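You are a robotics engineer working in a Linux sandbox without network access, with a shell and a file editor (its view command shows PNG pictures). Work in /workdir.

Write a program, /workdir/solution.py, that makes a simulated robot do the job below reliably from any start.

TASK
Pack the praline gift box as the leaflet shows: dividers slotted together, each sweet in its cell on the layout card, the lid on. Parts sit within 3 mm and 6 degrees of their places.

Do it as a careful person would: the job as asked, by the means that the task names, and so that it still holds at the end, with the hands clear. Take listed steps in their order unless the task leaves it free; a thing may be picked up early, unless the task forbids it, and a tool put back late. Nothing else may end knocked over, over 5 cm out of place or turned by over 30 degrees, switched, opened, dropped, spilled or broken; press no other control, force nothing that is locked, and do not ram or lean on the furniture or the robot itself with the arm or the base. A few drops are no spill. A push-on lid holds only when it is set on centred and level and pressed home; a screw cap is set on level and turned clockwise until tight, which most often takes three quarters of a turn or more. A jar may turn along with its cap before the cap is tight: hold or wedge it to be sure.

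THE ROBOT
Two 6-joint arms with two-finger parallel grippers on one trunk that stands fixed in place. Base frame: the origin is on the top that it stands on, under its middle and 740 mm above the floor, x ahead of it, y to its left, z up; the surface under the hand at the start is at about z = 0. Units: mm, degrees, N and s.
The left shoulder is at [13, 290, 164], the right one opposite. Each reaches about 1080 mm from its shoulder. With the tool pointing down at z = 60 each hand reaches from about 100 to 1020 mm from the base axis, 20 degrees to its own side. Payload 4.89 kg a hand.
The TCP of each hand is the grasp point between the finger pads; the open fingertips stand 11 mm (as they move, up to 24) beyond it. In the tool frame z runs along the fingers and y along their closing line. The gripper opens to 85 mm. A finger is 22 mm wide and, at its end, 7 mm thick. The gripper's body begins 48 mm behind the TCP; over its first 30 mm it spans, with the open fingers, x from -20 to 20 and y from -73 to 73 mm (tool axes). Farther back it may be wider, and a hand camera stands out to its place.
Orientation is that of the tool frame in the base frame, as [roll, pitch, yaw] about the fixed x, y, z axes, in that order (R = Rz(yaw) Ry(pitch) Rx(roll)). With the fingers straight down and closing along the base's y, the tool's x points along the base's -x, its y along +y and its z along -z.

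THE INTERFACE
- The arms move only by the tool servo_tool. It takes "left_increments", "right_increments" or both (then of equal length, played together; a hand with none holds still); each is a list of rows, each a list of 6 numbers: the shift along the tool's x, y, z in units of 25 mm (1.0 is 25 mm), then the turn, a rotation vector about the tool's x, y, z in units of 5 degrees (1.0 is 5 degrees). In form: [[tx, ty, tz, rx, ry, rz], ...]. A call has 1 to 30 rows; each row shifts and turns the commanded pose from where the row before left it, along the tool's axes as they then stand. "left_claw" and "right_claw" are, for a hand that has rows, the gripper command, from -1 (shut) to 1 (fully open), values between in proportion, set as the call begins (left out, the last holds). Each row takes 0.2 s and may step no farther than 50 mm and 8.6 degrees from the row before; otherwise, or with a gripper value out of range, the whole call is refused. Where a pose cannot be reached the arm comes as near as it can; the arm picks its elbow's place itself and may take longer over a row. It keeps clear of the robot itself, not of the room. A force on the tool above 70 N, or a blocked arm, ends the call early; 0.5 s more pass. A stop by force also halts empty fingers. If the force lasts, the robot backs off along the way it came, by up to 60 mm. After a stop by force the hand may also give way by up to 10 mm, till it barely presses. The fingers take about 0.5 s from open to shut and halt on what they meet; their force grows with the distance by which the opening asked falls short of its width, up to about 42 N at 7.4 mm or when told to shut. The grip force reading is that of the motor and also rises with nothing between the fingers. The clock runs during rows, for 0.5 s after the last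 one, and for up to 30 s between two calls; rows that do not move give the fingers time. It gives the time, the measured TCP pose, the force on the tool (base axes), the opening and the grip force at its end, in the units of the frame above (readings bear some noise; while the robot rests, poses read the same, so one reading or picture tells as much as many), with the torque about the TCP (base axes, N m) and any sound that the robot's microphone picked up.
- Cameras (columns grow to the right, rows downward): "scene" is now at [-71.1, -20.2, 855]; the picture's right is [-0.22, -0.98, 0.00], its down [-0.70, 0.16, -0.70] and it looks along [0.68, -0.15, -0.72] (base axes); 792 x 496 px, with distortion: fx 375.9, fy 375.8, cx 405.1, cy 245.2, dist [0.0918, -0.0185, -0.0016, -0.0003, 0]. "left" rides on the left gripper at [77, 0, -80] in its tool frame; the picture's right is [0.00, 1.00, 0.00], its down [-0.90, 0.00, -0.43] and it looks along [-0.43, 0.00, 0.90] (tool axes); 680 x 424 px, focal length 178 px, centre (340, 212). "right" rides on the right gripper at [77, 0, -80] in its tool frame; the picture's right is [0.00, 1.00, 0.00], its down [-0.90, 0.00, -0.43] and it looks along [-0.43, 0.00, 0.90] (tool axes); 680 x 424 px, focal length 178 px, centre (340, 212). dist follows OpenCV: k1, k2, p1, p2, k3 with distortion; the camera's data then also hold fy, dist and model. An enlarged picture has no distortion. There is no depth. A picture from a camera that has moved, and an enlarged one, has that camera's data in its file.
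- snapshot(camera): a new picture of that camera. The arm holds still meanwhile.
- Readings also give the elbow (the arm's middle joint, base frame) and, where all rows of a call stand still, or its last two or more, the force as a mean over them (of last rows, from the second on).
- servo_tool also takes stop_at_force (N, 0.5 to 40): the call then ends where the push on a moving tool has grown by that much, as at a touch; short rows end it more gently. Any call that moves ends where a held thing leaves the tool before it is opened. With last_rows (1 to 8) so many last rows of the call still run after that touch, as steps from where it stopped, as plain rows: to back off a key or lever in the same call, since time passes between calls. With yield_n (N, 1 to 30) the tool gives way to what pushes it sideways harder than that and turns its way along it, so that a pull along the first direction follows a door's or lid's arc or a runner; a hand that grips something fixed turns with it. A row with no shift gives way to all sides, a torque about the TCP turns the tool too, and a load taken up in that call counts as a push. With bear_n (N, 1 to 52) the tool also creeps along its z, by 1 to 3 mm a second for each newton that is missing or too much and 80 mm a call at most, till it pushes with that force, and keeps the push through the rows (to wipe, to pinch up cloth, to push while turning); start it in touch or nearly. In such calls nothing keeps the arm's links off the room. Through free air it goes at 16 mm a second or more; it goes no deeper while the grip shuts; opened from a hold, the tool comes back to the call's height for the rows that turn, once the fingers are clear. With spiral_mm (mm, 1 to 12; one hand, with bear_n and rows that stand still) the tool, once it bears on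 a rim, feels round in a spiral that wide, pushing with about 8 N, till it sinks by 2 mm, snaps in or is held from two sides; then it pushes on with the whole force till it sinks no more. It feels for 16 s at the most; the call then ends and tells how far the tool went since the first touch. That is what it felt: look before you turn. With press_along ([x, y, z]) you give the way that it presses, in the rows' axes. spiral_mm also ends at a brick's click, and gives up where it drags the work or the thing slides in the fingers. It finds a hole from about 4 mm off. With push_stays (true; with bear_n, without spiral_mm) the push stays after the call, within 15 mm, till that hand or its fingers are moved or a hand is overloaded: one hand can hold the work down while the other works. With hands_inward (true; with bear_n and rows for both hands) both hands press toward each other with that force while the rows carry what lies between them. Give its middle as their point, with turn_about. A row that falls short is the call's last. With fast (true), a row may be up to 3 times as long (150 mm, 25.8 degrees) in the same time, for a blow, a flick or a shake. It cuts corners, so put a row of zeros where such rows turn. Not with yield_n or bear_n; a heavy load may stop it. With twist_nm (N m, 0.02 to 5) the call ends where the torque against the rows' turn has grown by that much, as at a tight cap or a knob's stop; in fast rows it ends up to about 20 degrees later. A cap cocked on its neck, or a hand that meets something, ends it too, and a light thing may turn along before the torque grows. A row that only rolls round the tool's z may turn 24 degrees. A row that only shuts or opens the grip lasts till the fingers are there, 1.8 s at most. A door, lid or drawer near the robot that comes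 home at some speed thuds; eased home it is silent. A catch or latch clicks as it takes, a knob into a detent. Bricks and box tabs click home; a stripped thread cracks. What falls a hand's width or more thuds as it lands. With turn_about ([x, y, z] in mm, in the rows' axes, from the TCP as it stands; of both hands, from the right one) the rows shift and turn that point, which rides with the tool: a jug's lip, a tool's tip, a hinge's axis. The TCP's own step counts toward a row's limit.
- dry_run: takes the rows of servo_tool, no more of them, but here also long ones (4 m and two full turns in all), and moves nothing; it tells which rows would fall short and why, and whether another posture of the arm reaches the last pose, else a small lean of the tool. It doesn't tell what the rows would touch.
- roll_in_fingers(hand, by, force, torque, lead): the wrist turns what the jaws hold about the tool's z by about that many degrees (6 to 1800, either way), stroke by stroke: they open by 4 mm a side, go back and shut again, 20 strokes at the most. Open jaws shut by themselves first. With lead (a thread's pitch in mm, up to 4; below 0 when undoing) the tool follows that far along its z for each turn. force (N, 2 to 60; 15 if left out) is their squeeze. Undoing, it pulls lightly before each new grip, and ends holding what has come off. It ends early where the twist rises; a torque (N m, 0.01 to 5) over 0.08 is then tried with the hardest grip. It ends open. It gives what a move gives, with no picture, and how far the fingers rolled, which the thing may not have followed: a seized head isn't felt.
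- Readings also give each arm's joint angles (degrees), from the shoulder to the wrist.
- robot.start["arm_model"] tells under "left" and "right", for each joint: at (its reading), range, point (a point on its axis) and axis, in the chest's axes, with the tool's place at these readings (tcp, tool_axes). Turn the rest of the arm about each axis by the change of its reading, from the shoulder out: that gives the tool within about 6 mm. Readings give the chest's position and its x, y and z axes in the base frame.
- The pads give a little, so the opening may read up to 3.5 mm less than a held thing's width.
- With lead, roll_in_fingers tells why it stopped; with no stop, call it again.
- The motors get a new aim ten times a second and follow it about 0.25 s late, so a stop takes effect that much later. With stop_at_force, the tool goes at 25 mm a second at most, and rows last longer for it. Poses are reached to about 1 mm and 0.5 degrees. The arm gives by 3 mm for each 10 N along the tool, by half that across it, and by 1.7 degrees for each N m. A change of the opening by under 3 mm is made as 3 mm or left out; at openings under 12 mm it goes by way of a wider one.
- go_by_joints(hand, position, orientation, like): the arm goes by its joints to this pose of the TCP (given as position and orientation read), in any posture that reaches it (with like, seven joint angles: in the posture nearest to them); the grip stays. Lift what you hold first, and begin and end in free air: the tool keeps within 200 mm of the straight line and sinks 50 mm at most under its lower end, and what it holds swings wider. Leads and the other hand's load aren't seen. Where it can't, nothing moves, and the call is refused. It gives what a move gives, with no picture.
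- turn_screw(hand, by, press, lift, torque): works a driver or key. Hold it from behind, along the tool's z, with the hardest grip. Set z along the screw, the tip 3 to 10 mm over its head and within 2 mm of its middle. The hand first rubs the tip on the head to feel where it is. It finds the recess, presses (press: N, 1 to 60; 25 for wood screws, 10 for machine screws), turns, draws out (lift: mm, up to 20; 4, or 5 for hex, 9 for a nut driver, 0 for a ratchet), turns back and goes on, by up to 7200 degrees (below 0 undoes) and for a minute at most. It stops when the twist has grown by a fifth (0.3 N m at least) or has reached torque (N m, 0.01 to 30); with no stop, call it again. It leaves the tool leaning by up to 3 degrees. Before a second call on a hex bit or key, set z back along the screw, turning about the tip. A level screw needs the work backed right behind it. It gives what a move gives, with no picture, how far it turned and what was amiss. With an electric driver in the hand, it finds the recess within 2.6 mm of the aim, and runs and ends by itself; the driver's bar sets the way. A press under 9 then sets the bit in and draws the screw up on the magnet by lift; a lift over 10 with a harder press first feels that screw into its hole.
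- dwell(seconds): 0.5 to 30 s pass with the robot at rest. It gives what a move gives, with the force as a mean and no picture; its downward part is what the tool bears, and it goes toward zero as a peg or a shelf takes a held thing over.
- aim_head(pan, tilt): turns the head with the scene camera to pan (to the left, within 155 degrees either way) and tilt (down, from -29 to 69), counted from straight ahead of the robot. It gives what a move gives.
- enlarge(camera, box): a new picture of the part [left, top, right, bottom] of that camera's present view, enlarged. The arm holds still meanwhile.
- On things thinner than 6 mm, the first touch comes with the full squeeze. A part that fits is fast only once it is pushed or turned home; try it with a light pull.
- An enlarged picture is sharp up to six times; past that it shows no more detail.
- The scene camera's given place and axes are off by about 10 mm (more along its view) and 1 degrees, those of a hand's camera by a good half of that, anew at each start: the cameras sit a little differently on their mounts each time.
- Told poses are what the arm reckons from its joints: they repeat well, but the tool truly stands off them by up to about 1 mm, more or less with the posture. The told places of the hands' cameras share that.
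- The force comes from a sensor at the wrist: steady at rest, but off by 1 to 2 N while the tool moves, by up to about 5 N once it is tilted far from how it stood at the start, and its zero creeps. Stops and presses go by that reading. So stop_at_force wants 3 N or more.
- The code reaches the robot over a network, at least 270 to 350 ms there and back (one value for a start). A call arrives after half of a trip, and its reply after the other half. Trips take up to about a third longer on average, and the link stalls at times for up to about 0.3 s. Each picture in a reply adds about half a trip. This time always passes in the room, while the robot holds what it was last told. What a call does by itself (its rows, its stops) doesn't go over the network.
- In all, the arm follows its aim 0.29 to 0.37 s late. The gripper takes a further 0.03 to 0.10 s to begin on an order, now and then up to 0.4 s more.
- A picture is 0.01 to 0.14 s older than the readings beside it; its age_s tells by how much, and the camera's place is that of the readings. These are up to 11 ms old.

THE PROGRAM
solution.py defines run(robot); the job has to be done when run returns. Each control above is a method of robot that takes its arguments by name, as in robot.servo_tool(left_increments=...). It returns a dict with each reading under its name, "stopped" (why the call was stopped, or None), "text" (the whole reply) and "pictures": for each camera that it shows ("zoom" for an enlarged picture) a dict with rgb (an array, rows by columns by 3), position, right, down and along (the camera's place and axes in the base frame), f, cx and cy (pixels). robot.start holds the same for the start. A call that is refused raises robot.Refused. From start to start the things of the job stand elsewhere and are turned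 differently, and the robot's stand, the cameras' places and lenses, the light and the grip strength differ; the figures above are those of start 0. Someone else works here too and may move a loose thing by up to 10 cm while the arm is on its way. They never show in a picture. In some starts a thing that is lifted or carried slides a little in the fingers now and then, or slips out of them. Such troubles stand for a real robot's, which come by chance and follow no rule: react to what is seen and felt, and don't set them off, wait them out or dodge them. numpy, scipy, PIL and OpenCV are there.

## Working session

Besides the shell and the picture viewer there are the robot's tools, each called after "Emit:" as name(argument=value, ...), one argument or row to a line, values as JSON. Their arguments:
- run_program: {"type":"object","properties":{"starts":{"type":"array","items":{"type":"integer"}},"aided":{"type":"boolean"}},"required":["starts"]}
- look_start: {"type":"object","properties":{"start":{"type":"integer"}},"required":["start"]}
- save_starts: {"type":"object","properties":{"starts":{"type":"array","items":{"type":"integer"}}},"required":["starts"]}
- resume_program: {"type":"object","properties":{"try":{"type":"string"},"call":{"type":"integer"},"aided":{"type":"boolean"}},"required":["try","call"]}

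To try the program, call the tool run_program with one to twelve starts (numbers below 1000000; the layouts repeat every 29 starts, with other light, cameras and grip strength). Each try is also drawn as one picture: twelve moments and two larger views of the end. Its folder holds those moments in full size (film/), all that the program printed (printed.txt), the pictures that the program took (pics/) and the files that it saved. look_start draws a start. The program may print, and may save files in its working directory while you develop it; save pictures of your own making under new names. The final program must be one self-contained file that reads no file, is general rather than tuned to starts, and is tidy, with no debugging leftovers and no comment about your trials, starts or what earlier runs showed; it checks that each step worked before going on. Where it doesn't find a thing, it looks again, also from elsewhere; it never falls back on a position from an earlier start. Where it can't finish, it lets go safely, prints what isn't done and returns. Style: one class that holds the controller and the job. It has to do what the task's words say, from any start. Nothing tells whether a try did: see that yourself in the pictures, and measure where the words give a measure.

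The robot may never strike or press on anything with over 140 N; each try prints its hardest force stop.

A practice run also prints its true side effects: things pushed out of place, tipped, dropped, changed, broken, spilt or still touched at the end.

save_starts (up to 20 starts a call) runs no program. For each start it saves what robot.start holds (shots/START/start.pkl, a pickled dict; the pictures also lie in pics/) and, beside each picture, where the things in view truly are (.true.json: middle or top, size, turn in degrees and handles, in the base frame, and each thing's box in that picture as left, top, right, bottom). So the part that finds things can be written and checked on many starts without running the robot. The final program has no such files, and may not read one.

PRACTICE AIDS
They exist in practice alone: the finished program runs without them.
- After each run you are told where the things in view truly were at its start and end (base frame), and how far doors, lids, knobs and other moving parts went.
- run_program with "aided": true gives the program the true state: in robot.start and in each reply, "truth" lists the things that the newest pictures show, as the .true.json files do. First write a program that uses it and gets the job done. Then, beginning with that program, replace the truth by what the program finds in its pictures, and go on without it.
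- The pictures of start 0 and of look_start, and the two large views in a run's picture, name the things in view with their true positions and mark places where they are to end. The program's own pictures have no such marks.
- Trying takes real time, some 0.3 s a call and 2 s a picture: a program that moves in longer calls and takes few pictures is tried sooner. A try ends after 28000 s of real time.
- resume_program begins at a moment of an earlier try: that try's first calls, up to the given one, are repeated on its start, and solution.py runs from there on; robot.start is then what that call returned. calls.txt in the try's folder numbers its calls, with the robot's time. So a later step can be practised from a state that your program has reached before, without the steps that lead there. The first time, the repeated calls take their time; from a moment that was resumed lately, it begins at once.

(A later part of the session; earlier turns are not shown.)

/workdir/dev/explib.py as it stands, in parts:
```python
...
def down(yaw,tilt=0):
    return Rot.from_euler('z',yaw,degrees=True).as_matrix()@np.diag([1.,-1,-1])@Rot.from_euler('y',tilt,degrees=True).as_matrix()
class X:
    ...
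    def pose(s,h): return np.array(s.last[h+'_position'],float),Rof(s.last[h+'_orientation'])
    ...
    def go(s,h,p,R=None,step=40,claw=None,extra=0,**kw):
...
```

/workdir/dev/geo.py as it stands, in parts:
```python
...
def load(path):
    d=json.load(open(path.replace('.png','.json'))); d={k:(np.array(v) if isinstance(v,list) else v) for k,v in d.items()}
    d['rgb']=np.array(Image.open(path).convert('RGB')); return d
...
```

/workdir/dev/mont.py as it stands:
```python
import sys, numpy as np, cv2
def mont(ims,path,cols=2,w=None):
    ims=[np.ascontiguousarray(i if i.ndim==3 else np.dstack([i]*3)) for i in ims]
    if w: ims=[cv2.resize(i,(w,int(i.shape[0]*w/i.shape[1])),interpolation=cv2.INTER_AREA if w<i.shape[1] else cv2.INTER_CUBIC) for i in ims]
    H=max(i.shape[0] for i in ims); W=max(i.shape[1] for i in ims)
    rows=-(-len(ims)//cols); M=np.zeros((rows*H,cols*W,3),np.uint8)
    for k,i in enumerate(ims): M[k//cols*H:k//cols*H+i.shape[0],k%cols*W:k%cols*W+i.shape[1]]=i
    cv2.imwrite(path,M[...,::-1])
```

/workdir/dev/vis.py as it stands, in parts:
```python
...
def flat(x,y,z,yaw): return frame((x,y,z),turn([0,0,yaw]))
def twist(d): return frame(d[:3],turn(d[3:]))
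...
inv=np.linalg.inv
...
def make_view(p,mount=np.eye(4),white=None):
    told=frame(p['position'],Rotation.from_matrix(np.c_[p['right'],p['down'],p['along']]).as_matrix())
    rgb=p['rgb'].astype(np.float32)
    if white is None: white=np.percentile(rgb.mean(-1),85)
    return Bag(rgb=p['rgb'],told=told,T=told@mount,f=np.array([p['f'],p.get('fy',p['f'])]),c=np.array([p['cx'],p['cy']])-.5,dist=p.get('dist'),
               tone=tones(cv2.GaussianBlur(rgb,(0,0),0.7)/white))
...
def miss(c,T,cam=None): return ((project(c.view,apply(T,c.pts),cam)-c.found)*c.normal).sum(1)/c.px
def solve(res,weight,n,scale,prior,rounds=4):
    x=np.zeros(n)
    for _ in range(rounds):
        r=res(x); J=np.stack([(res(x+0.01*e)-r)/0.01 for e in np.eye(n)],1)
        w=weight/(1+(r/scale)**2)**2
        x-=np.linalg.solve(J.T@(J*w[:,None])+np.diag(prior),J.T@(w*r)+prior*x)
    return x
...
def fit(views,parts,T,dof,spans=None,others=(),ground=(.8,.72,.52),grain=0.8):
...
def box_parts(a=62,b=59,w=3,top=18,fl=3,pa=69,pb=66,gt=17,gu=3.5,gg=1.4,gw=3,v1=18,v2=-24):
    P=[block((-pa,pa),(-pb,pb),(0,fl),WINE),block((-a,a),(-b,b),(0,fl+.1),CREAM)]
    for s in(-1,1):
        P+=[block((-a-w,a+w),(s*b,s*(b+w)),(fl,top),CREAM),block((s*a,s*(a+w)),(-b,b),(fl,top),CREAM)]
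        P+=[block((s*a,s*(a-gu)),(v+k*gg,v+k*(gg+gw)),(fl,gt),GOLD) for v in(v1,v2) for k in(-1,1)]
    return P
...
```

Emit:
run_program(
  starts=[1],
  aided=true,
)

```text
start 1: the program ran to its end; ended at 221 s after 164 calls; force stops 0; side effects: none; picture: runs/007_start1/film.png
truly, at the start (base frame, mm): gift box middle [761.0, -202.0, 11.0], turned 85.0 degrees; long divider middle [728.0, -415.0, 15.0], turned 90.0 degrees; short divider middle [816.0, -415.0, 15.0], turned 90.0 degrees; long divider middle [684.0, -415.0, 15.0], turned 90.0 degrees; short divider middle [772.0, -415.0, 15.0], turned 90.0 degrees; dark praline middle [686.0, 36.0, 16.0], turned 90.0 degrees; white praline middle [748.0, -18.0, 15.0], turned 90.0 degrees; raspberry praline middle [682.0, 98.0, 16.0], turned 89.0 degrees; pistachio praline middle [733.0, 92.0, 15.0], turned 105.0 degrees; foiled praline middle [681.0, -33.0, 16.0], turned 72.0 degrees; blueberry praline middle [735.0, 37.0, 15.0], turned 93.0 degrees; marzipan bar middle [796.0, 15.0, 15.0], turned 98.0 degrees; ribboned lid middle [790.0, -634.0, 26.0], turned 85.0 degrees; layout card middle [482.0, -425.0, 89.0], turned 70.0 degrees; praline leaflet middle [530.0, -67.0, 133.0], turned 91.0 degrees
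truly, at the end (base frame, mm): gift box middle [761.0, -202.0, 11.0], turned 85.0 degrees; long divider middle [728.0, -415.0, 15.0], turned 90.0 degrees; short divider middle [816.0, -415.0, 15.0], turned 90.0 degrees; long divider middle [684.0, -415.0, 15.0], turned 90.0 degrees; short divider middle [772.0, -415.0, 15.0], turned 90.0 degrees; dark praline middle [686.0, 36.0, 16.0], turned 90.0 degrees; white praline middle [748.0, -18.0, 15.0], turned 90.0 degrees; raspberry praline middle [682.0, 98.0, 16.0], turned 89.0 degrees; pistachio praline middle [733.0, 92.0, 15.0], turned 105.0 degrees; foiled praline middle [681.0, -33.0, 16.0], turned 72.0 degrees; blueberry praline middle [735.0, 37.0, 15.0], turned 93.0 degrees; marzipan bar middle [796.0, 15.0, 15.0], turned 98.0 degrees; ribboned lid middle [790.0, -634.0, 26.0], turned 85.0 degrees; praline leaflet middle [530.0, -67.0, 133.0], turned 91.0 degrees; layout card middle [482.0, -425.0, 89.0], turned 70.0 degrees
93.5
-0.5 [879.7, -249.0, 60.3] 194.7
right t 195.8 want [ 880. -250.   35.] err [ 0.3 -0.1  0.4] [ 0.1  0.1 -0. ] F [0.2, 0.3, 0.4] gap 0.0 24.9 stop None []
right t 199.3 want [ 880. -250.   15.] err [0.7 0.3 8.7] [ 0.1  0.1 -0. ] F [-0.1, 0.3, -0.1] gap 0.0 25.4 stop stopped in row 13 (right hand): the force on the tool changed by as much as was asked; the commanded pose now lies on the row's line, as far along as the tool got []
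clock: 199.3
left_position: [473.0, 40.8, 302.1]
left_orientation: [-180.0, 0.0, -180.0]
left_force: [0.0, 0.2, 0.4]
left_torque: [-0.03, 0.01, -0.01]
left_finger_gap: 85.2
left_grip_force: 0.0
left_j
[880.7, -249.7, 23.7] [-0.2, 0.7, -0.2]
right t 202.3 want [ 880. -250.   32.] err [-0.6 -1.1  0.2] [ 0.1  0.1 -0. ] F [-0.8, -0.2, -0.6] gap 0.0 25.1 stop None []
right t 205.3 want [ 880. -250.   15.] err [-0.4 -0.2  8.8] [-0.4  0.1  0. ] F [-0.8, -0.8, 0.3] gap 0.0 25.0 stop stopped in row 10 (right hand): the force on the tool changed by as much as was asked; the commanded pose now lies on the row's line, as far along as the tool got []
clock: 205.3
left_position: [473.0, 40.8, 302.1]
left_orientation: [-180.0, 0.0, -180.0]
left_force: [-0.1, 0.4, 0.3]
left_torque: [-0.04, 0.0, -0.01]
left_finger_gap: 85.2
left_grip_force: 0.0
left_j
[879.7, -250.2, 23.8] [-0.6, -1.0, 0.2]
right t 208.2 want [ 880. -250.   32.] err [-0.5  0.9  0. ] [ 0.1  0.1 -0. ] F [-0.1, -0.1, -0.9] gap 0.0 24.2 stop None []
right t 210.0 want [ 880. -250.   32.] err [ 0.9 -0.4 -0.3] [ 0.1 -0.4  0. ] F [-0.8, -0.6, -0.2] gap 26.8 0.1 stop None []
right t 212.9 want [ 880. -250.   15.] err [-0.2 -0.3  8.7] [ 0.1 -0.4  0. ] F [-0.9, 0.4, 0.6] gap 26.8 0.1 stop stopped in row 10 (right hand): the force on the tool changed by as much as was asked; the commanded pose now lies on the row's line, as far along as the tool got []
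right t 214.0 want [ 880. -250.   32.] err [-0.3 -0.2 -0.3] [ 0.1  0.1 -0. ] F [-0.1, 0.2, -0.3] gap 26.8 0.1 stop None []
right t 215.8 want [ 880. -250.   32.] err [-0.3 -0.1 -0.4] [-0.4  0.1  0. ] F [-0.5, -0.6, 0.2] gap 49.9 0.1 stop None []
right t 219.4 want [ 880. -250.   12.] err [-0.2 -0.1  8.8] [0.  0.1 0. ] F [-1.1, -0.5, 0.8] gap 49.9 0.2 stop stopped in row 14 (right hand): the force on the tool changed by as much as was asked; the commanded pose now lies on the row's line, as far along as the tool got []
right t 220.8 want [ 880. -250.   80.] err [ 0.6  0.  -0.3] [ 0.1  0.1 -0. ] F [-0.4, -0.3, -0.6] gap 49.9 0.0 stop None []
```

```bash
cd /workdir; grep -n -A24 "want \[ 880. -250.   60" runs/007_start1/printed.txt | cut -c1-130 | head -24; cd dev; cat > t2.py <<'E'
from vis import *
from mont import *
import pickle,time
L=pickle.load(open('../runs/007_start1/log.pkl','rb'))
D=dict(a=62,b=59,w=3,top=18,fl=3,pa=69,pb=66,gt=17,gu=3.5,gg=1.4,gw=3,v1=18,v2=-24)
def parts(D):
    P=box_parts(**D); P[1].edges=P[1].edges[:0]; P[1].sides=P[1].sides[:0]
    for p in P[2:]:
        k=p.edges[:,:,2].max(1)>D['fl']+1; p.edges=p.edges[k]; p.sides=p.sides[k]
    return P
def calibrate(V,B,T,mount):
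    cs=[]
    for v in V:
        v.T=v.told@mount
        f=fit([v],B,T,(0,1,2,5),(10,10,9,1.5)); f=fit([v],B,f.T,range(6)); cs+=f.cs
    w=np.concatenate([c.weight for c in cs])
    def res(x): return np.concatenate([miss(c,T@twist(x[6:]),c.view.told@mount@twist(x[:6])) for c in cs])
    x=np.zeros(12)
    for s in (20,2,.4): x+=solve(lambda y:res(x+y),w,12,s,np.full(12,.01))
    return T@twist(x[6:]),mount@twist(x[:6]),cs
if __name__=='__main__':
    V=[make_view(l['pic']) for l in L if l['tag']=='box']
    B=parts(D)
    T,M,cs=calibrate(V,B,flat(761,-202,2,85),np.eye(4))
    T,M,cs=calibrate(V,B,T,M)
    print(T[:3,3],Rotation.from_matrix(T[:3,:3]).as_euler('xyz',degrees=True),M[:3,3],Rotation.from_matrix(M[:3,:3]).as_rotvec(degrees=True))
    for v in V:
        v.T=v.told@M; f=fit([v],B,T,range(6)); E=inv(T)@f.T
        print(E[:3,3],Rotation.from_matrix(E[:3,:3]).as_rotvec(degrees=True),round(f.support,2),round(f.rms,2))
    pickle.dump((T,M),open('cal7.pkl','wb'))
E
python3 t2.py
```

```text
35:right t 175.8 want [ 880. -250.   60.] err [-0.2 -0.3  0.4] [ 0.2  0.2 -0. ] F [0.0, -0.5, -0.5] gap 0.0 25.4 stop None []
36-dwell [879.8, -250.1, 60.4] [179.9, -0.1, -180.0] 177.1
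37-dwell [879.8, -250.1, 60.4] [179.9, -0.1, -180.0] 178.4
38-dwell [879.8, -250.1, 60.5] [179.9, -0.1, -180.0] 179.8
39-zero [879.8, -250.1, 60.4] [179.9, -0.1, -180.0] 180.9
40-zero [879.8, -250.1, 60.5] [179.9, -0.1, -180.0] 182.1
41-zero [879.8, -250.1, 60.5] [179.9, -0.1, -180.0] 183.2
42:right t 184.4 want [ 880. -250.   60.] err [-0.2 -0.2  0.4] [-0.4  0.1  0. ] F [-0.4, 0.5, -0.2] gap 0.0 25.1 stop None []
43:right t 185.5 want [ 880. -250.   60.] err [ 0.4 -0.1 -0.7] [ 0.1 -0.4  0. ] F [-0.1, 0.3, 0.2] gap 0.0 24.9 stop None []
44:right t 186.7 want [ 880. -250.   60.] err [-0.3 -0.1  0.5] [ 0.1  0.1 -0. ] F [-0.2, 0.1, -0.3] gap 0.0 24.7 stop None []
45-0.2 [879.7, -250.1, 60.5] 187.8
46-0.2 [879.7, -249.0, 60.3] 188.9
47-0.2 [879.7, -249.0, 60.4] 190.1
48-0.5 [879.7, -249.0, 60.3] 191.2
49--0.2 [879.7, -249.0, 60.3] 192.4
50--0.2 [879.7, -249.0, 60.3] 193.5
51--0.5 [879.7, -249.0, 60.3] 194.7
52-right t 195.8 want [ 880. -250.   35.] err [ 0.3 -0.1  0.4] [ 0.1  0.1 -0. ] F [0.2, 0.3, 0.4] gap 0.0 24.9 stop None []
53-right t 199.3 want [ 880. -250.   15.] err [0.7 0.3 8.7] [ 0.1  0.1 -0. ] F [-0.1, 0.3, -0.1] gap 0.0 25.4 stop stopped in row 
54-clock: 199.3
55-left_position: [473.0, 40.8, 302.1]
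56-left_orientation: [-180.0, 0.0, -180.0]
57-left_force: [0.0, 0.2, 0.4]
58-left_torque: [-0.03, 0.01, -0.01]
[ 760.4  -201.54    1.21] [ 0.09 -0.03 84.67] [-2.69 -5.21  6.89] [0.62 0.51 0.66]
[0.01 0.01 0.04] [ 0.06  0.26 -0.01] 0.93 0.16
[ 0.05 -0.08  0.06] [ 0.04 -0.04  0.  ] 0.87 0.15
[ 0.26 -0.1  -0.33] [-0.04 -0.02 -0.01] 0.84 0.17
[-0.05  0.08 -0.14] [-0.02 -0.03  0.01] 0.88 0.15
[ 0.08 -0.06  0.07] [-0.08 -0.12  0.05] 0.8 0.2
[0.01 0.03 0.02] [-0.06 -0.08  0.  ] 0.85 0.18
[-0.06  0.08 -0.15] [-0.12 -0.06 -0.  ] 0.88 0.14
[-0.26 -0.11  0.16] [-0.08  0.   -0.01] 0.78 0.17
[-0.09  0.09 -0.04] [ 0.04 -0.04  0.02] 0.9 0.14
[-0.06 -0.22  0.15] [ 0.02  0.16 -0.02] 0.9 0.14
[-0.    0.03  0.14] [-0.03  0.16 -0.01] 0.88 0.16
[ 0.11 -0.02 -0.14] [ 0.02  0.03 -0.01] 0.89 0.13
```

```bash
cd /workdir
cat > dev/e3.py <<'E'
def run(robot):
    x=X(robot); h='right'
    p,R=x.pose(h)
    x.go(h,[p[0],p[1],340]); x.go(h,[740,-300,300],down(180)); x.go(h,[760,-200,80],down(180),claw=-1)
    p0,R0=x.pose(h); j0=np.array(x.last['right_joint angles'])
    def show(tag,r):
        x.last=r; p,R=x.pose(h)
        print(tag,R0.T@(p-p0),Rot.from_matrix(R0.T@R).as_rotvec(degrees=True),np.array(r['right_joint angles'])-j0)
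    for ax,d in ((1,.25),(0,.25),(2,.25),(5,.1)):
        tot=0
        for sg,n in ((1,8),(-1,16),(1,8)):
            for k in range(n):
                row=[0.]*6; row[ax]=sg*d/(25 if ax<3 else 5); tot+=sg*d
                show(f'{ax} {tot:5.2f}',robot.servo_tool(right_increments=[row]))
E
cat dev/explib.py dev/e3.py > solution.py
```

```text
(no output)
```

Emit:
run_program(
  starts=[1],
  aided=true,
)

```text
start 1: the program ran to its end; ended at 155 s after 131 calls; force stops 0; side effects: none; picture: runs/008_start1/film.png
truly, at the start (base frame, mm): gift box middle [761.0, -202.0, 11.0], turned 85.0 degrees; long divider middle [728.0, -415.0, 15.0], turned 90.0 degrees; short divider middle [816.0, -415.0, 15.0], turned 90.0 degrees; long divider middle [684.0, -415.0, 15.0], turned 90.0 degrees; short divider middle [772.0, -415.0, 15.0], turned 90.0 degrees; dark praline middle [686.0, 36.0, 16.0], turned 90.0 degrees; white praline middle [748.0, -18.0, 15.0], turned 90.0 degrees; raspberry praline middle [682.0, 98.0, 16.0], turned 89.0 degrees; pistachio praline middle [733.0, 92.0, 15.0], turned 105.0 degrees; foiled praline middle [681.0, -33.0, 16.0], turned 72.0 degrees; blueberry praline middle [735.0, 37.0, 15.0], turned 93.0 degrees; marzipan bar middle [796.0, 15.0, 15.0], turned 98.0 degrees; ribboned lid middle [790.0, -634.0, 26.0], turned 85.0 degrees; layout card middle [482.0, -425.0, 89.0], turned 70.0 degrees; praline leaflet middle [530.0, -67.0, 133.0], turned 91.0 degrees
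truly, at the end (base frame, mm): gift box middle [761.0, -202.0, 11.0], turned 85.0 degrees; long divider middle [728.0, -415.0, 15.0], turned 90.0 degrees; short divider middle [816.0, -415.0, 15.0], turned 90.0 degrees; long divider middle [684.0, -415.0, 15.0], turned 90.0 degrees; short divider middle [772.0, -415.0, 15.0], turned 90.0 degrees; dark praline middle [686.0, 36.0, 16.0], turned 90.0 degrees; white praline middle [748.0, -18.0, 15.0], turned 90.0 degrees; raspberry praline middle [682.0, 98.0, 16.0], turned 89.0 degrees; pistachio praline middle [733.0, 92.0, 15.0], turned 105.0 degrees; foiled praline middle [681.0, -33.0, 16.0], turned 72.0 degrees; blueberry praline middle [735.0, 37.0, 15.0], turned 93.0 degrees; marzipan bar middle [796.0, 15.0, 15.0], turned 98.0 degrees; ribboned lid middle [790.0, -634.0, 26.0], turned 85.0 degrees; praline leaflet middle [530.0, -67.0, 133.0], turned 91.0 degrees; layout card middle [482.0, -425.0, 89.0], turned 70.0 degrees
 0.   0.   0.   0.   0. ]
5  0.10 [ 0.4  0.  -0.5] [0. 0. 0.] [ 0.  -0.1  0.   0.   0.   0.   0. ]
5  0.20 [ 0.4  0.  -0.5] [0. 0. 0.] [ 0.  -0.1  0.   0.   0.   0.   0. ]
5  0.30 [ 0.4  0.  -0.4] [-0.  -0.   0.5] [ 0.  -0.1  0.   0.   0.   0.   0.5]
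5  0.40 [ 0.4  0.  -0.4] [-0.  -0.   0.5] [ 0.  -0.1  0.   0.   0.   0.   0.5]
5  0.50 [ 0.4  0.  -0.4] [-0.  -0.   0.5] [ 0.  -0.1  0.   0.   0.   0.   0.5]
5  0.60 [ 0.4  0.  -0.4] [-0.  -0.   0.5] [ 0.  -0.1  0.   0.   0.   0.   0.5]
5  0.70 [ 0.4  0.  -0.4] [-0.  -0.   0.5] [ 0.  -0.1  0.   0.   0.   0.   0.5]
5  0.80 [ 0.4  0.  -0.4] [-0. -0.  1.] [ 0.  -0.1  0.   0.   0.   0.   1. ]
5  0.70 [ 0.4  0.1 -0.4] [-0. -0.  1.] [ 0.  -0.1  0.   0.   0.   0.   1. ]
5  0.60 [ 0.4  0.1 -0.3] [-0.  -0.   0.5] [ 0.  -0.1  0.   0.   0.   0.   0.5]
5  0.50 [ 0.4  0.  -0.3] [-0.  -0.   0.5] [ 0.  -0.1  0.   0.   0.   0.   0.5]
5  0.40 [ 0.5  0.1 -0.3] [-0.  -0.   0.5] [ 0.  -0.1  0.   0.   0.   0.   0.5]
5  0.30 [ 0.4  0.1 -0.3] [-0.  -0.   0.5] [ 0.  -0.1  0.   0.   0.   0.   0.5]
5  0.20 [ 0.4  0.  -0.4] [-0.  -0.   0.5] [ 0.  -0.1  0.   0.   0.   0.   0.5]
5  0.10 [ 0.5  0.  -0.3] [0. 0. 0.] [ 0.  -0.1  0.   0.   0.   0.   0. ]
5  0.00 [ 0.4  0.  -0.3] [0. 0. 0.] [ 0.  -0.1  0.   0.   0.   0.   0. ]
5 -0.10 [ 0.4  0.  -0.3] [0. 0. 0.] [ 0.  -0.1  0.   0.   0.   0.   0. ]
5 -0.20 [ 0.5  0.  -0.3] [0. 0. 0.] [ 0.  -0.1  0.   0.   0.   0.   0. ]
5 -0.30 [ 0.5  0.  -0.3] [0. 0. 0.] [ 0.  -0.1  0.   0.   0.   0.   0. ]
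5 -0.40 [ 0.5  0.1 -0.2] [ 0.   0.  -0.5] [ 0.  -0.1  0.   0.   0.   0.  -0.5]
5 -0.50 [ 0.5  0.1 -0.2] [ 0.   0.  -0.5] [ 0.  -0.1  0.   0.   0.   0.  -0.5]
5 -0.60 [ 0.5  0.1 -0.2] [ 0.   0.  -0.5] [ 0.  -0.1  0.   0.   0.   0.  -0.5]
5 -0.70 [ 0.5  0.1 -0.2] [ 0.   0.  -0.5] [ 0.  -0.1  0.   0.   0.   0.  -0.5]
5 -0.80 [ 0.5  0.1 -0.2] [ 0.   0.  -0.5] [ 0.  -0.1  0.   0.   0.   0.  -0.5]
5 -0.70 [ 0.5  0.1 -0.2] [ 0.   0.  -0.5] [ 0.  -0.1  0.   0.   0.   0.  -0.5]
5 -0.60 [ 0.5  0.  -0.2] [ 0.   0.  -0.5] [ 0.  -0.1  0.   0.   0.   0.  -0.5]
5 -0.50 [ 0.5  0.  -0.2] [ 0.   0.  -0.5] [ 0.  -0.1  0.   0.   0.   0.  -0.5]
5 -0.40 [ 0.5  0.  -0.2] [ 0.   0.  -0.5] [ 0.  -0.1  0.   0.   0.   0.  -0.5]
5 -0.30 [ 0.5  0.1 -0.2] [ 0.   0.  -0.5] [ 0.  -0.1  0.   0.   0.   0.  -0.5]
5 -0.20 [ 0.5  0.  -0.2] [ 0.   0.  -0.1] [ 0.  -0.1  0.   0.   0.   0.   0. ]
5 -0.10 [ 0.5  0.  -0.2] [-0. -0.  0.] [ 0.  -0.1  0.   0.   0.   0.   0. ]
5 -0.00 [ 0.5  0.  -0.2] [-0. -0.  0.] [ 0.  -0.1  0.   0.   0.   0.   0. ]
```

```bash
cd /workdir; sed 's/  */ /g' $(ls -d runs/*/ | tail -1)printed.txt | cut -c1-110
```

```text
right t 1.4 want [ 582.1 -493.2 340. ] err [-0.1 0.1 0.2] [ 0. -0.1 0. ] F [0.1, -0.9, -0.4] gap 85.2 0.0 stop
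right t 4.6 want [ 740. -300. 300.] err [ 0.2 -1. -0.6] [0. 0. 0.] F [-0.5, -0.5, -0.2] gap 85.2 0.1 stop None
right t 7.8 want [ 760. -200. 80.] err [-0.3 0.2 0.8] [ 0.1 0.1 -0. ] F [-0.2, -1.2, 0.6] gap 0.0 24.6 stop No
1 0.25 [0.1 0.9 0. ] [ 0.1 0. -0. ] [ 0.1 0. 0. -0.1 0. 0. 0.1]
1 0.50 [0.1 0.9 0. ] [0. 0. 0.] [ 0.1 0. 0. -0.1 0. 0. 0.1]
1 0.75 [0.1 0.9 0. ] [0. 0. 0.] [ 0.1 0. 0. -0.1 0. 0. 0.1]
1 1.00 [0.1 0.9 0. ] [0. 0. 0.] [ 0.1 0. 0. -0.1 0. 0. 0.1]
1 1.25 [0.1 0.8 0. ] [0. 0. 0.] [ 0.1 0. 0. -0.1 0. 0. 0.1]
1 1.50 [-0. 2. 0.] [0. 0. 0.] [ 0.2 0. 0. -0.2 0. 0. 0.2]
1 1.75 [ 0. 1.9 -0.1] [0. 0. 0.] [ 0.2 0. 0. -0.2 0. 0. 0.2]
1 2.00 [ 0. 1.9 -0.1] [0. 0. 0.] [ 0.2 0. 0. -0.2 0. 0. 0.2]
1 1.75 [ 0. 1.9 -0.1] [0. 0. 0.] [ 0.2 0. 0. -0.2 0. 0. 0.2]
1 1.50 [ 0. 2. -0.1] [0. 0. 0.] [ 0.2 0. 0. -0.2 0. 0. 0.2]
1 1.25 [ 0. 1.9 -0.1] [0. 0. 0.] [ 0.2 0. 0. -0.2 0. 0. 0.2]
1 1.00 [ 0. 1.9 -0.1] [0. 0. 0.] [ 0.2 0. 0. -0.2 0. 0. 0.2]
1 0.75 [0.2 0.9 0.2] [0. 0. 0.] [ 0.1 0. 0. -0.1 0. 0. 0.1]
1 0.50 [0.2 1. 0.3] [0. 0. 0.] [ 0.1 0. 0. -0.1 0. 0. 0.1]
1 0.25 [0.2 0.9 0.3] [0. 0. 0.] [ 0.1 0. 0. -0.1 0. 0. 0.1]
1 0.00 [0.2 1. 0.3] [0. 0. 0.] [ 0.1 0. 0. -0.1 0. 0. 0.1]
1 -0.25 [0.2 1. 0.3] [0. 0. 0.] [ 0.1 0. 0. -0.1 0. 0. 0.1]
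1 -0.50 [0.1 0.1 0.2] [0. 0. 0.] [0. 0. 0. 0. 0.1 0. 0. ]
1 -0.75 [0.1 0.1 0.2] [0. 0. 0.] [0. 0. 0. 0. 0.1 0. 0. ]
1 -1.00 [0.1 0.1 0.2] [0. 0. 0.] [0. 0. 0. 0. 0.1 0. 0. ]
1 -1.25 [0.1 0.1 0.2] [0. 0. 0.] [0. 0. 0. 0. 0.1 0. 0. ]
1 -1.50 [-0. -1. 0.3] [0. 0. 0.] [-0.1 -0.1 0. 0. 0.1 0. -0.1]
1 -1.75 [-0. -1. 0.2] [0. 0. 0.] [-0.1 -0.1 0. 0. 0.1 0. -0.1]
1 -2.00 [-0. -1. 0.2] [0. 0. 0.] [-0.1 -0.1 0. 0. 0.1 0. -0.1]
1 -1.75 [-0. -1. 0.2] [0. 0. 0.] [-0.1 -0.1 0. 0. 0.1 0. -0.1]
1 -1.50 [-0. -1. 0.2] [0. 0. 0.] [-0.1 -0.1 0. 0. 0.1 0. -0.1]
1 -1.25 [-0. -1. 0.2] [0. 0. 0.] [-0.1 -0.1 0. 0. 0.1 0. -0.1]
1 -1.00 [-0. 0.1 0.3] [ 0.1 0. -0. ] [0. 0. 0. 0. 0.1 0. 0. ]
1 -0.75 [-0.1 -0. 0.3] [0. 0. 0.] [0. 0. 0. 0. 0.1 0. 0. ]
1 -0.50 [-0. -0. 0.3] [0. 0. 0.] [0. 0. 0. 0. 0.1 0. 0. ]
1 -0.25 [-0. -0. 0.3] [0. 0. 0.] [0. 0. 0. 0. 0.1 0. 0. ]
1 0.00 [-0. -0. 0.3] [0. 0. 0.] [0. 0. 0. 0. 0.1 0. 0. ]
0 0.25 [-0. -0. 0.3] [0. 0. 0.] [0. 0. 0. 0. 0.1 0. 0. ]
0 0.50 [-0. -0. 0.3] [0. 0. 0.] [0. 0. 0. 0. 0.1 0. 0. ]
0 0.75 [-0. -0. 0.3] [0. 0. 0.] [0. 0. 0. 0. 0.1 0. 0. ]
0 1.00 [-0. -0. 0.3] [0. 0. 0.] [0. 0. 0. 0. 0.1 0. 0. ]
0 1.25 [1.2 1. 0. ] [0. 0. 0.] [ 0.1 -0.1 0. 0.1 0.2 0. 0.1]
0 1.50 [1.2 0.9 0.1] [0. 0. 0.] [ 0.1 -0.1 0. 0.1 0.1 0. 0.1]
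0 1.75 [1.2 0.9 0.1] [0. 0. 0.] [ 0.1 -0.1 0. 0.1 0.1 0. 0.1]
0 2.00 [1.2 0.9 0.1] [0. 0. 0.] [ 0.1 -0.1 0. 0.1 0.1 0. 0.1]
0 1.75 [1.2 0.9 0.1] [0. 0. 0.] [ 0.1 -0.1 0. 0.1 0.1 0. 0.1]
0 1.50 [1.2 0.9 0.1] [0. 0. 0.] [ 0.1 -0.1 0. 0.1 0.1 0. 0.1]
0 1.25 [1.2 0.9 0.1] [0. 0. 0.] [ 0.1 -0.1 0. 0.1 0.1 0. 0.1]
0 1.00 [1.2 0.9 0.1] [0. 0. 0.] [ 0.1 -0.1 0. 0.1 0.1 0. 0.1]
0 0.75 [1.2 0.9 0.1] [0. 0. 0.] [ 0.1 -0.1 0. 0.1 0.1 0. 0.1]
0 0.50 [0.3 1. 0.4] [0. 0. 0.] [ 0.1 0. 0. -0.1 0. 0. 0.1]
0 0.25 [0.3 1. 0.3] [0. 0. 0.] [ 0.1 0. 0. -0.1 0.1 0. 0.1]
0 0.00 [0.3 1. 0.3] [0. 0. 0.] [ 0.1 0. 0. -0.1 0.1 0. 0.1]
0 -0.25 [0.3 1. 0.3] [0. 0. 0.] [ 0.1 0. 0. -0.1 0.1 0. 0.1]
0 -0.50 [0.3 1. 0.3] [0. 0. 0.] [ 0.1 0. 0. -0.1 0.1 0. 0.1]
0 -0.75 [-0.9 1. -0.5] [0. 0. 0.] [ 0.1 0.1 0. -0.4 -0.2 0. 0.1]
0 -1.00 [-0.9 1. -0.5] [0. 0. 0.] [ 0.1 0.1 0. -0.4 -0.1 0. 0.1]
0 -1.25 [-0.9 1. -0.5] [0. 0. 0.] [ 0.1 0.1 0. -0.4 -0.1 0. 0.1]
0 -1.50 [-0.9 1. -0.5] [0. 0. 0.] [ 0.1 0.1 0. -0.4 -0.1 0. 0.1]
0 -1.75 [-0.9 1. -0.5] [0. 0. 0.] [ 0.1 0.1 0. -0.4 -0.1 0. 0.1]
0 -2.00 [-1.8 1.2 -0.4] [0. 0. 0.] [ 0.1 0.2 0. -0.6 -0.2 0. 0.1]
0 -1.75 [-1.7 1.2 -0.4] [0. 0. 0.] [ 0.1 0.2 0. -0.6 -0.2 0. 0.1]
0 -1.50 [-1.7 1.2 -0.4] [0. 0. 0.] [ 0.1 0.2 0. -0.6 -0.2 0. 0.1]
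0 -1.25 [-0.7 0.7 -0.5] [0. 0. 0.] [ 0.1 0.1 0. -0.3 -0.1 0. 0.1]
0 -1.00 [-0.7 0.7 -0.4] [0. 0. 0.] [ 0.1 0.1 0. -0.4 -0.1 0. 0.1]
0 -0.75 [-0.7 0.7 -0.4] [0. 0. 0.] [ 0.1 0.1 0. -0.4 -0.1 0. 0.1]
0 -0.50 [-0.7 0.7 -0.4] [0. 0. 0.] [ 0.1 0.1 0. -0.4 -0.1 0. 0.1]
0 -0.25 [-0.7 0.7 -0.4] [0. 0. 0.] [ 0.1 0.1 0. -0.4 -0.1 0. 0.1]
0 0.00 [ 0.2 0.9 -0.6] [0. 0. 0.] [ 0.1 -0.1 0. -0.1 0. 0. 0.1]
2 0.25 [ 0.2 0.8 -0.5] [0. 0. 0.] [ 0.1 0. 0. -0.1 0. 0. 0.1]
2 0.50 [0.2 0.9 0.7] [0. 0. 0.] [ 0.1 0. 0. -0.1 0.1 0. 0.1]
2 0.75 [0.2 0.9 0.6] [0. 0. 0.] [ 0.1 0. 0. -0.1 0.1 0. 0.1]
2 1.00 [0.2 0.9 0.6] [0. 0. 0.] [ 0.1 0. 0. -0.1 0.1 0. 0.1]
2 1.25 [0.2 0.9 0.6] [0. 0. 0.] [ 0.1 0. 0. -0.1 0.1 0. 0.1]
2 1.50 [0.2 0.9 0.6] [0. 0. 0.] [ 0.1 0. 0. -0.1 0.1 0. 0.1]
2 1.75 [ 0.1 -0. 1.5] [0. 0. 0.] [0. 0. 0. 0.1 0.2 0. 0. ]
2 2.00 [ 0.2 -0. 1.5] [0. 0. 0.] [0. 0. 0. 0. 0.2 0. 0. ]
2 1.75 [ 0.2 -0. 1.5] [0. 0. 0.] [0. 0. 0. 0. 0.2 0. 0. ]
2 1.50 [ 0.2 -0. 1.5] [0. 0. 0.] [0. 0. 0. 0. 0.2 0. 0. ]
2 1.25 [ 0.3 -0. 0.6] [0. 0. 0.] [0. 0. 0. 0. 0.1 0. 0. ]
2 1.00 [ 0.3 -0. 0.7] [0. 0. 0.] [0. 0. 0. 0. 0.1 0. 0. ]
2 0.75 [ 0.3 -0. 0.7] [0. 0. 0.] [0. 0. 0. 0. 0.1 0. 0. ]
2 0.50 [ 0.3 -0. 0.7] [0. 0. 0.] [0. 0. 0. 0. 0.1 0. 0. ]
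2 0.25 [ 0.3 -0. 0.7] [0. 0. 0.] [0. 0. 0. 0. 0.1 0. 0. ]
2 0.00 [ 0.2 0.2 -0.4] [0. 0. 0.] [ 0. -0.1 0. -0.1 0. 0. 0. ]
2 -0.25 [ 0.2 0.2 -0.3] [0. 0. 0.] [ 0. -0.1 0. -0.1 0. 0. 0. ]
2 -0.50 [ 0.2 0.2 -0.3] [0. 0. 0.] [ 0. -0.1 0. -0.1 0. 0. 0. ]
2 -0.75 [ 0.2 0.2 -0.4] [0. 0. 0.] [ 0. -0.1 0. -0.1 0. 0. 0. ]
2 -1.00 [ 0.2 0.2 -0.4] [0. 0. 0.] [ 0. -0.1 0. -0.1 0. 0. 0. ]
2 -1.25 [ 0.3 0.1 -1.4] [0. 0. 0.] [ 0. -0.1 0. -0.1 -0.1 0. 0. ]
2 -1.50 [ 0.3 0.1 -1.3] [0. 0. 0.] [ 0. -0.1 0. -0.1 -0.1 0. 0. ]
2 -1.75 [ 0.3 0.1 -1.3] [0. 0. 0.] [ 0. -0.1 0. -0.1 -0.1 0. 0. ]
2 -2.00 [ 0.3 0.1 -1.3] [0. 0. 0.] [ 0. -0.1 0. -0.1 -0.1 0. 0. ]
2 -1.75 [ 0.3 0.1 -1.3] [0. 0. 0.] [ 0. -0.1 0. -0.1 -0.1 0. 0. ]
2 -1.50 [ 0.3 0.1 -1.3] [0. 0. 0.] [ 0. -0.1 0. -0.1 -0.1 0. 0. ]
2 -1.25 [ 0.3 0.1 -1.3] [0. 0. 0.] [ 0. -0.1 0. -0.1 -0.1 0. 0. ]
2 -1.00 [ 0.3 0.1 -1.3] [0. 0. 0.] [ 0. -0.1 0. -0.1 -0.1 0. 0. ]
2 -0.75 [ 0.3 0.1 -1.3] [0. 0. 0.] [ 0. -0.1 0. -0.1 -0.1 0. 0. ]
2 -0.50 [ 0.4 0.1 -0.4] [0. 0. 0.] [ 0. -0.1 0. 0. 0. 0. 0. ]
2 -0.25 [ 0.4 0. -0.5] [0. 0. 0.] [ 0. -0.1 0. 0. 0. 0. 0. ]
2 0.00 [ 0.4 0. -0.5] [0. 0. 0.] [ 0. -0.1 0. 0. 0. 0. 0. ]
5 0.10 [ 0.4 0. -0.5] [0. 0. 0.] [ 0. -0.1 0. 0. 0. 0. 0. ]
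5 0.20 [ 0.4 0. -0.5] [0. 0. 0.] [ 0. -0.1 0. 0. 0. 0. 0. ]
5 0.30 [ 0.4 0. -0.4] [-0. -0. 0.5] [ 0. -0.1 0. 0. 0. 0. 0.5]
5 0.40 [ 0.4 0. -0.4] [-0. -0. 0.5] [ 0. -0.1 0. 0. 0. 0. 0.5]
5 0.50 [ 0.4 0. -0.4] [-0. -0. 0.5] [ 0. -0.1 0. 0. 0. 0. 0.5]
5 0.60 [ 0.4 0. -0.4] [-0. -0. 0.5] [ 0. -0.1 0. 0. 0. 0. 0.5]
5 0.70 [ 0.4 0. -0.4] [-0. -0. 0.5] [ 0. -0.1 0. 0. 0. 0. 0.5]
5 0.80 [ 0.4 0. -0.4] [-0. -0. 1.] [ 0. -0.1 0. 0. 0. 0. 1. ]
5 0.70 [ 0.4 0.1 -0.4] [-0. -0. 1.] [ 0. -0.1 0. 0. 0. 0. 1. ]
5 0.60 [ 0.4 0.1 -0.3] [-0. -0. 0.5] [ 0. -0.1 0. 0. 0. 0. 0.5]
5 0.50 [ 0.4 0. -0.3] [-0. -0. 0.5] [ 0. -0.1 0. 0. 0. 0. 0.5]
5 0.40 [ 0.5 0.1 -0.3] [-0. -0. 0.5] [ 0. -0.1 0. 0. 0. 0. 0.5]
5 0.30 [ 0.4 0.1 -0.3] [-0. -0. 0.5] [ 0. -0.1 0. 0. 0. 0. 0.5]
5 0.20 [ 0.4 0. -0.4] [-0. -0. 0.5] [ 0. -0.1 0. 0. 0. 0. 0.5]
5 0.10 [ 0.5 0. -0.3] [0. 0. 0.] [ 0. -0.1 0. 0. 0. 0. 0. ]
5 0.00 [ 0.4 0. -0.3] [0. 0. 0.] [ 0. -0.1 0. 0. 0. 0. 0. ]
5 -0.10 [ 0.4 0. -0.3] [0. 0. 0.] [ 0. -0.1 0. 0. 0. 0. 0. ]
5 -0.20 [ 0.5 0. -0.3] [0. 0. 0.] [ 0. -0.1 0. 0. 0. 0. 0. ]
5 -0.30 [ 0.5 0. -0.3] [0. 0. 0.] [ 0. -0.1 0. 0. 0. 0. 0. ]
5 -0.40 [ 0.5 0.1 -0.2] [ 0. 0. -0.5] [ 0. -0.1 0. 0. 0. 0. -0.5]
5 -0.50 [ 0.5 0.1 -0.2] [ 0. 0. -0.5] [ 0. -0.1 0. 0. 0. 0. -0.5]
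5 -0.60 [ 0.5 0.1 -0.2] [ 0. 0. -0.5] [ 0. -0.1 0. 0. 0. 0. -0.5]
5 -0.70 [ 0.5 0.1 -0.2] [ 0. 0. -0.5] [ 0. -0.1 0. 0. 0. 0. -0.5]
5 -0.80 [ 0.5 0.1 -0.2] [ 0. 0. -0.5] [ 0. -0.1 0. 0. 0. 0. -0.5]
5 -0.70 [ 0.5 0.1 -0.2] [ 0. 0. -0.5] [ 0. -0.1 0. 0. 0. 0. -0.5]
5 -0.60 [ 0.5 0. -0.2] [ 0. 0. -0.5] [ 0. -0.1 0. 0. 0. 0. -0.5]
5 -0.50 [ 0.5 0. -0.2] [ 0. 0. -0.5] [ 0. -0.1 0. 0. 0. 0. -0.5]
5 -0.40 [ 0.5 0. -0.2] [ 0. 0. -0.5] [ 0. -0.1 0. 0. 0. 0. -0.5]
5 -0.30 [ 0.5 0.1 -0.2] [ 0. 0. -0.5] [ 0. -0.1 0. 0. 0. 0. -0.5]
5 -0.20 [ 0.5 0. -0.2] [ 0. 0. -0.1] [ 0. -0.1 0. 0. 0. 0. 0. ]
5 -0.10 [ 0.5 0. -0.2] [-0. -0. 0.] [ 0. -0.1 0. 0. 0. 0. 0. ]
5 -0.00 [ 0.5 0. -0.2] [-0. -0. 0.] [ 0. -0.1 0. 0. 0. 0. 0. ]
```

```bash
cd /workdir; cat > dev/e4.py <<'E'
def run(robot):
    x=X(robot); h='right'; rng=np.random.default_rng(0)
    C=list(x.pose(h)); log=[]
    def go(p,R,extra=0,**kw):
        p0,R0=C; p=np.array(p,float)
        rv=Rot.from_matrix(R0.T@R).as_rotvec(degrees=True)
        n=max(1,int(np.ceil(max(np.linalg.norm(p-p0)/40,np.linalg.norm(rv)/8))))
        rows=[list(map(float,np.r_[(R0@Rot.from_rotvec(rv*k/n,degrees=True).as_matrix()).T@(p-p0)/n/25,rv/n/5])) for k in range(n)]
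        r=robot.servo_tool(right_increments=rows+[[0.]*6]*extra,**kw); C[:]=p,R
        log.append((p,R,np.array(r['right_position']),np.array(r['right_orientation']),np.array(r['right_joint angles'])))
    go([C[0][0],C[0][1],340],C[1]); go([740,-300,300],down(180))
    for R0 in (down(180),down(243,17)):
        go([760,-200,80],R0)
        for k in range(70):
            go(np.array([760,-200,80])+rng.uniform(-2,2,3),Rot.from_rotvec(rng.uniform(-1,1,3),degrees=True).as_matrix()@R0,extra=k%2)
    pickle.dump(log,open('log.pkl','wb'))
E
cat dev/explib.py dev/e4.py > solution.py
```

```text
(no output)
```

Emit:
run_program(
  starts=[1],
  aided=true,
)

```text
start 1: the program ran to its end; ended at 186 s after 144 calls; force stops 0; side effects: none; picture: runs/009_start1/film.png
truly, at the start (base frame, mm): gift box middle [761.0, -202.0, 11.0], turned 85.0 degrees; long divider middle [728.0, -415.0, 15.0], turned 90.0 degrees; short divider middle [816.0, -415.0, 15.0], turned 90.0 degrees; long divider middle [684.0, -415.0, 15.0], turned 90.0 degrees; short divider middle [772.0, -415.0, 15.0], turned 90.0 degrees; dark praline middle [686.0, 36.0, 16.0], turned 90.0 degrees; white praline middle [748.0, -18.0, 15.0], turned 90.0 degrees; raspberry praline middle [682.0, 98.0, 16.0], turned 89.0 degrees; pistachio praline middle [733.0, 92.0, 15.0], turned 105.0 degrees; foiled praline middle [681.0, -33.0, 16.0], turned 72.0 degrees; blueberry praline middle [735.0, 37.0, 15.0], turned 93.0 degrees; marzipan bar middle [796.0, 15.0, 15.0], turned 98.0 degrees; ribboned lid middle [790.0, -634.0, 26.0], turned 85.0 degrees; layout card middle [482.0, -425.0, 89.0], turned 70.0 degrees; praline leaflet middle [530.0, -67.0, 133.0], turned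 91.0 degrees
truly, at the end (base frame, mm): gift box middle [761.0, -202.0, 11.0], turned 85.0 degrees; long divider middle [728.0, -415.0, 15.0], turned 90.0 degrees; short divider middle [816.0, -415.0, 15.0], turned 90.0 degrees; long divider middle [684.0, -415.0, 15.0], turned 90.0 degrees; short divider middle [772.0, -415.0, 15.0], turned 90.0 degrees; dark praline middle [686.0, 36.0, 16.0], turned 90.0 degrees; white praline middle [748.0, -18.0, 15.0], turned 90.0 degrees; raspberry praline middle [682.0, 98.0, 16.0], turned 89.0 degrees; pistachio praline middle [733.0, 92.0, 15.0], turned 105.0 degrees; foiled praline middle [681.0, -33.0, 16.0], turned 72.0 degrees; blueberry praline middle [735.0, 37.0, 15.0], turned 93.0 degrees; marzipan bar middle [796.0, 15.0, 15.0], turned 98.0 degrees; ribboned lid middle [790.0, -634.0, 26.0], turned 85.0 degrees; praline leaflet middle [530.0, -67.0, 133.0], turned 91.0 degrees; layout card middle [482.0, -425.0, 89.0], turned 70.0 degrees
```

```bash
cd /workdir/dev; python3 -c "import matplotlib; print(matplotlib.__version__)"; cat > plot.py <<'E'
import numpy as np, cv2
def scat(x,y,title='',w=400,h=300,c=None):
    im=np.full((h,w,3),255,np.uint8); x=np.array(x,float); y=np.array(y,float)
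    x0,x1,y0,y1=x.min(),x.max()+1e-9,y.min(),y.max()+1e-9
    for k,(a,b) in enumerate(zip(x,y)): cv2.circle(im,(int(20+(a-x0)/(x1-x0)*(w-40)),int(h-20-(b-y0)/(y1-y0)*(h-50))),2,(200,0,0) if c is None or c[k] else (0,0,200),-1)
    cv2.putText(im,f'{title} x {x0:.1f}..{x1:.1f} y {y0:.1f}..{y1:.1f}',(4,14),0,.42,(0,0,0)); cv2.rectangle(im,(0,0),(w-1,h-1),(0,0,0)); return im
E
python3 -c "
import pickle,glob,numpy as np
from scipy.spatial.transform import Rotation as Rot
from plot import *; from mont import *
L=pickle.load(open(sorted(glob.glob('../runs/*/log.pkl'))[-1],'rb'))
ims=[]
for S in (L[3:73],L[74:]):
    c=np.arange(70)%2
    for a in range(3): ims.append(scat([l[0][a] for l in S],[l[2][a] for l in S],'pos%d'%a,c=c))
    for a in range(3): ims.append(scat([(Rot.from_matrix(l[1]).as_euler('xyz',degrees=True)[a]+90)%360-90 for l in S],[(l[3][a]+90)%360-90 for l in S],'eul%d'%a,c=c))
mont(ims,'a.png',3)
"
```

```text
Traceback (most recent call last):
  File "<string>", line 1, in <module>
    import matplotlib; print(matplotlib.__version__)
    ^^^^^^^^^^^^^^^^^
ModuleNotFoundError: No module named 'matplotlib'
```

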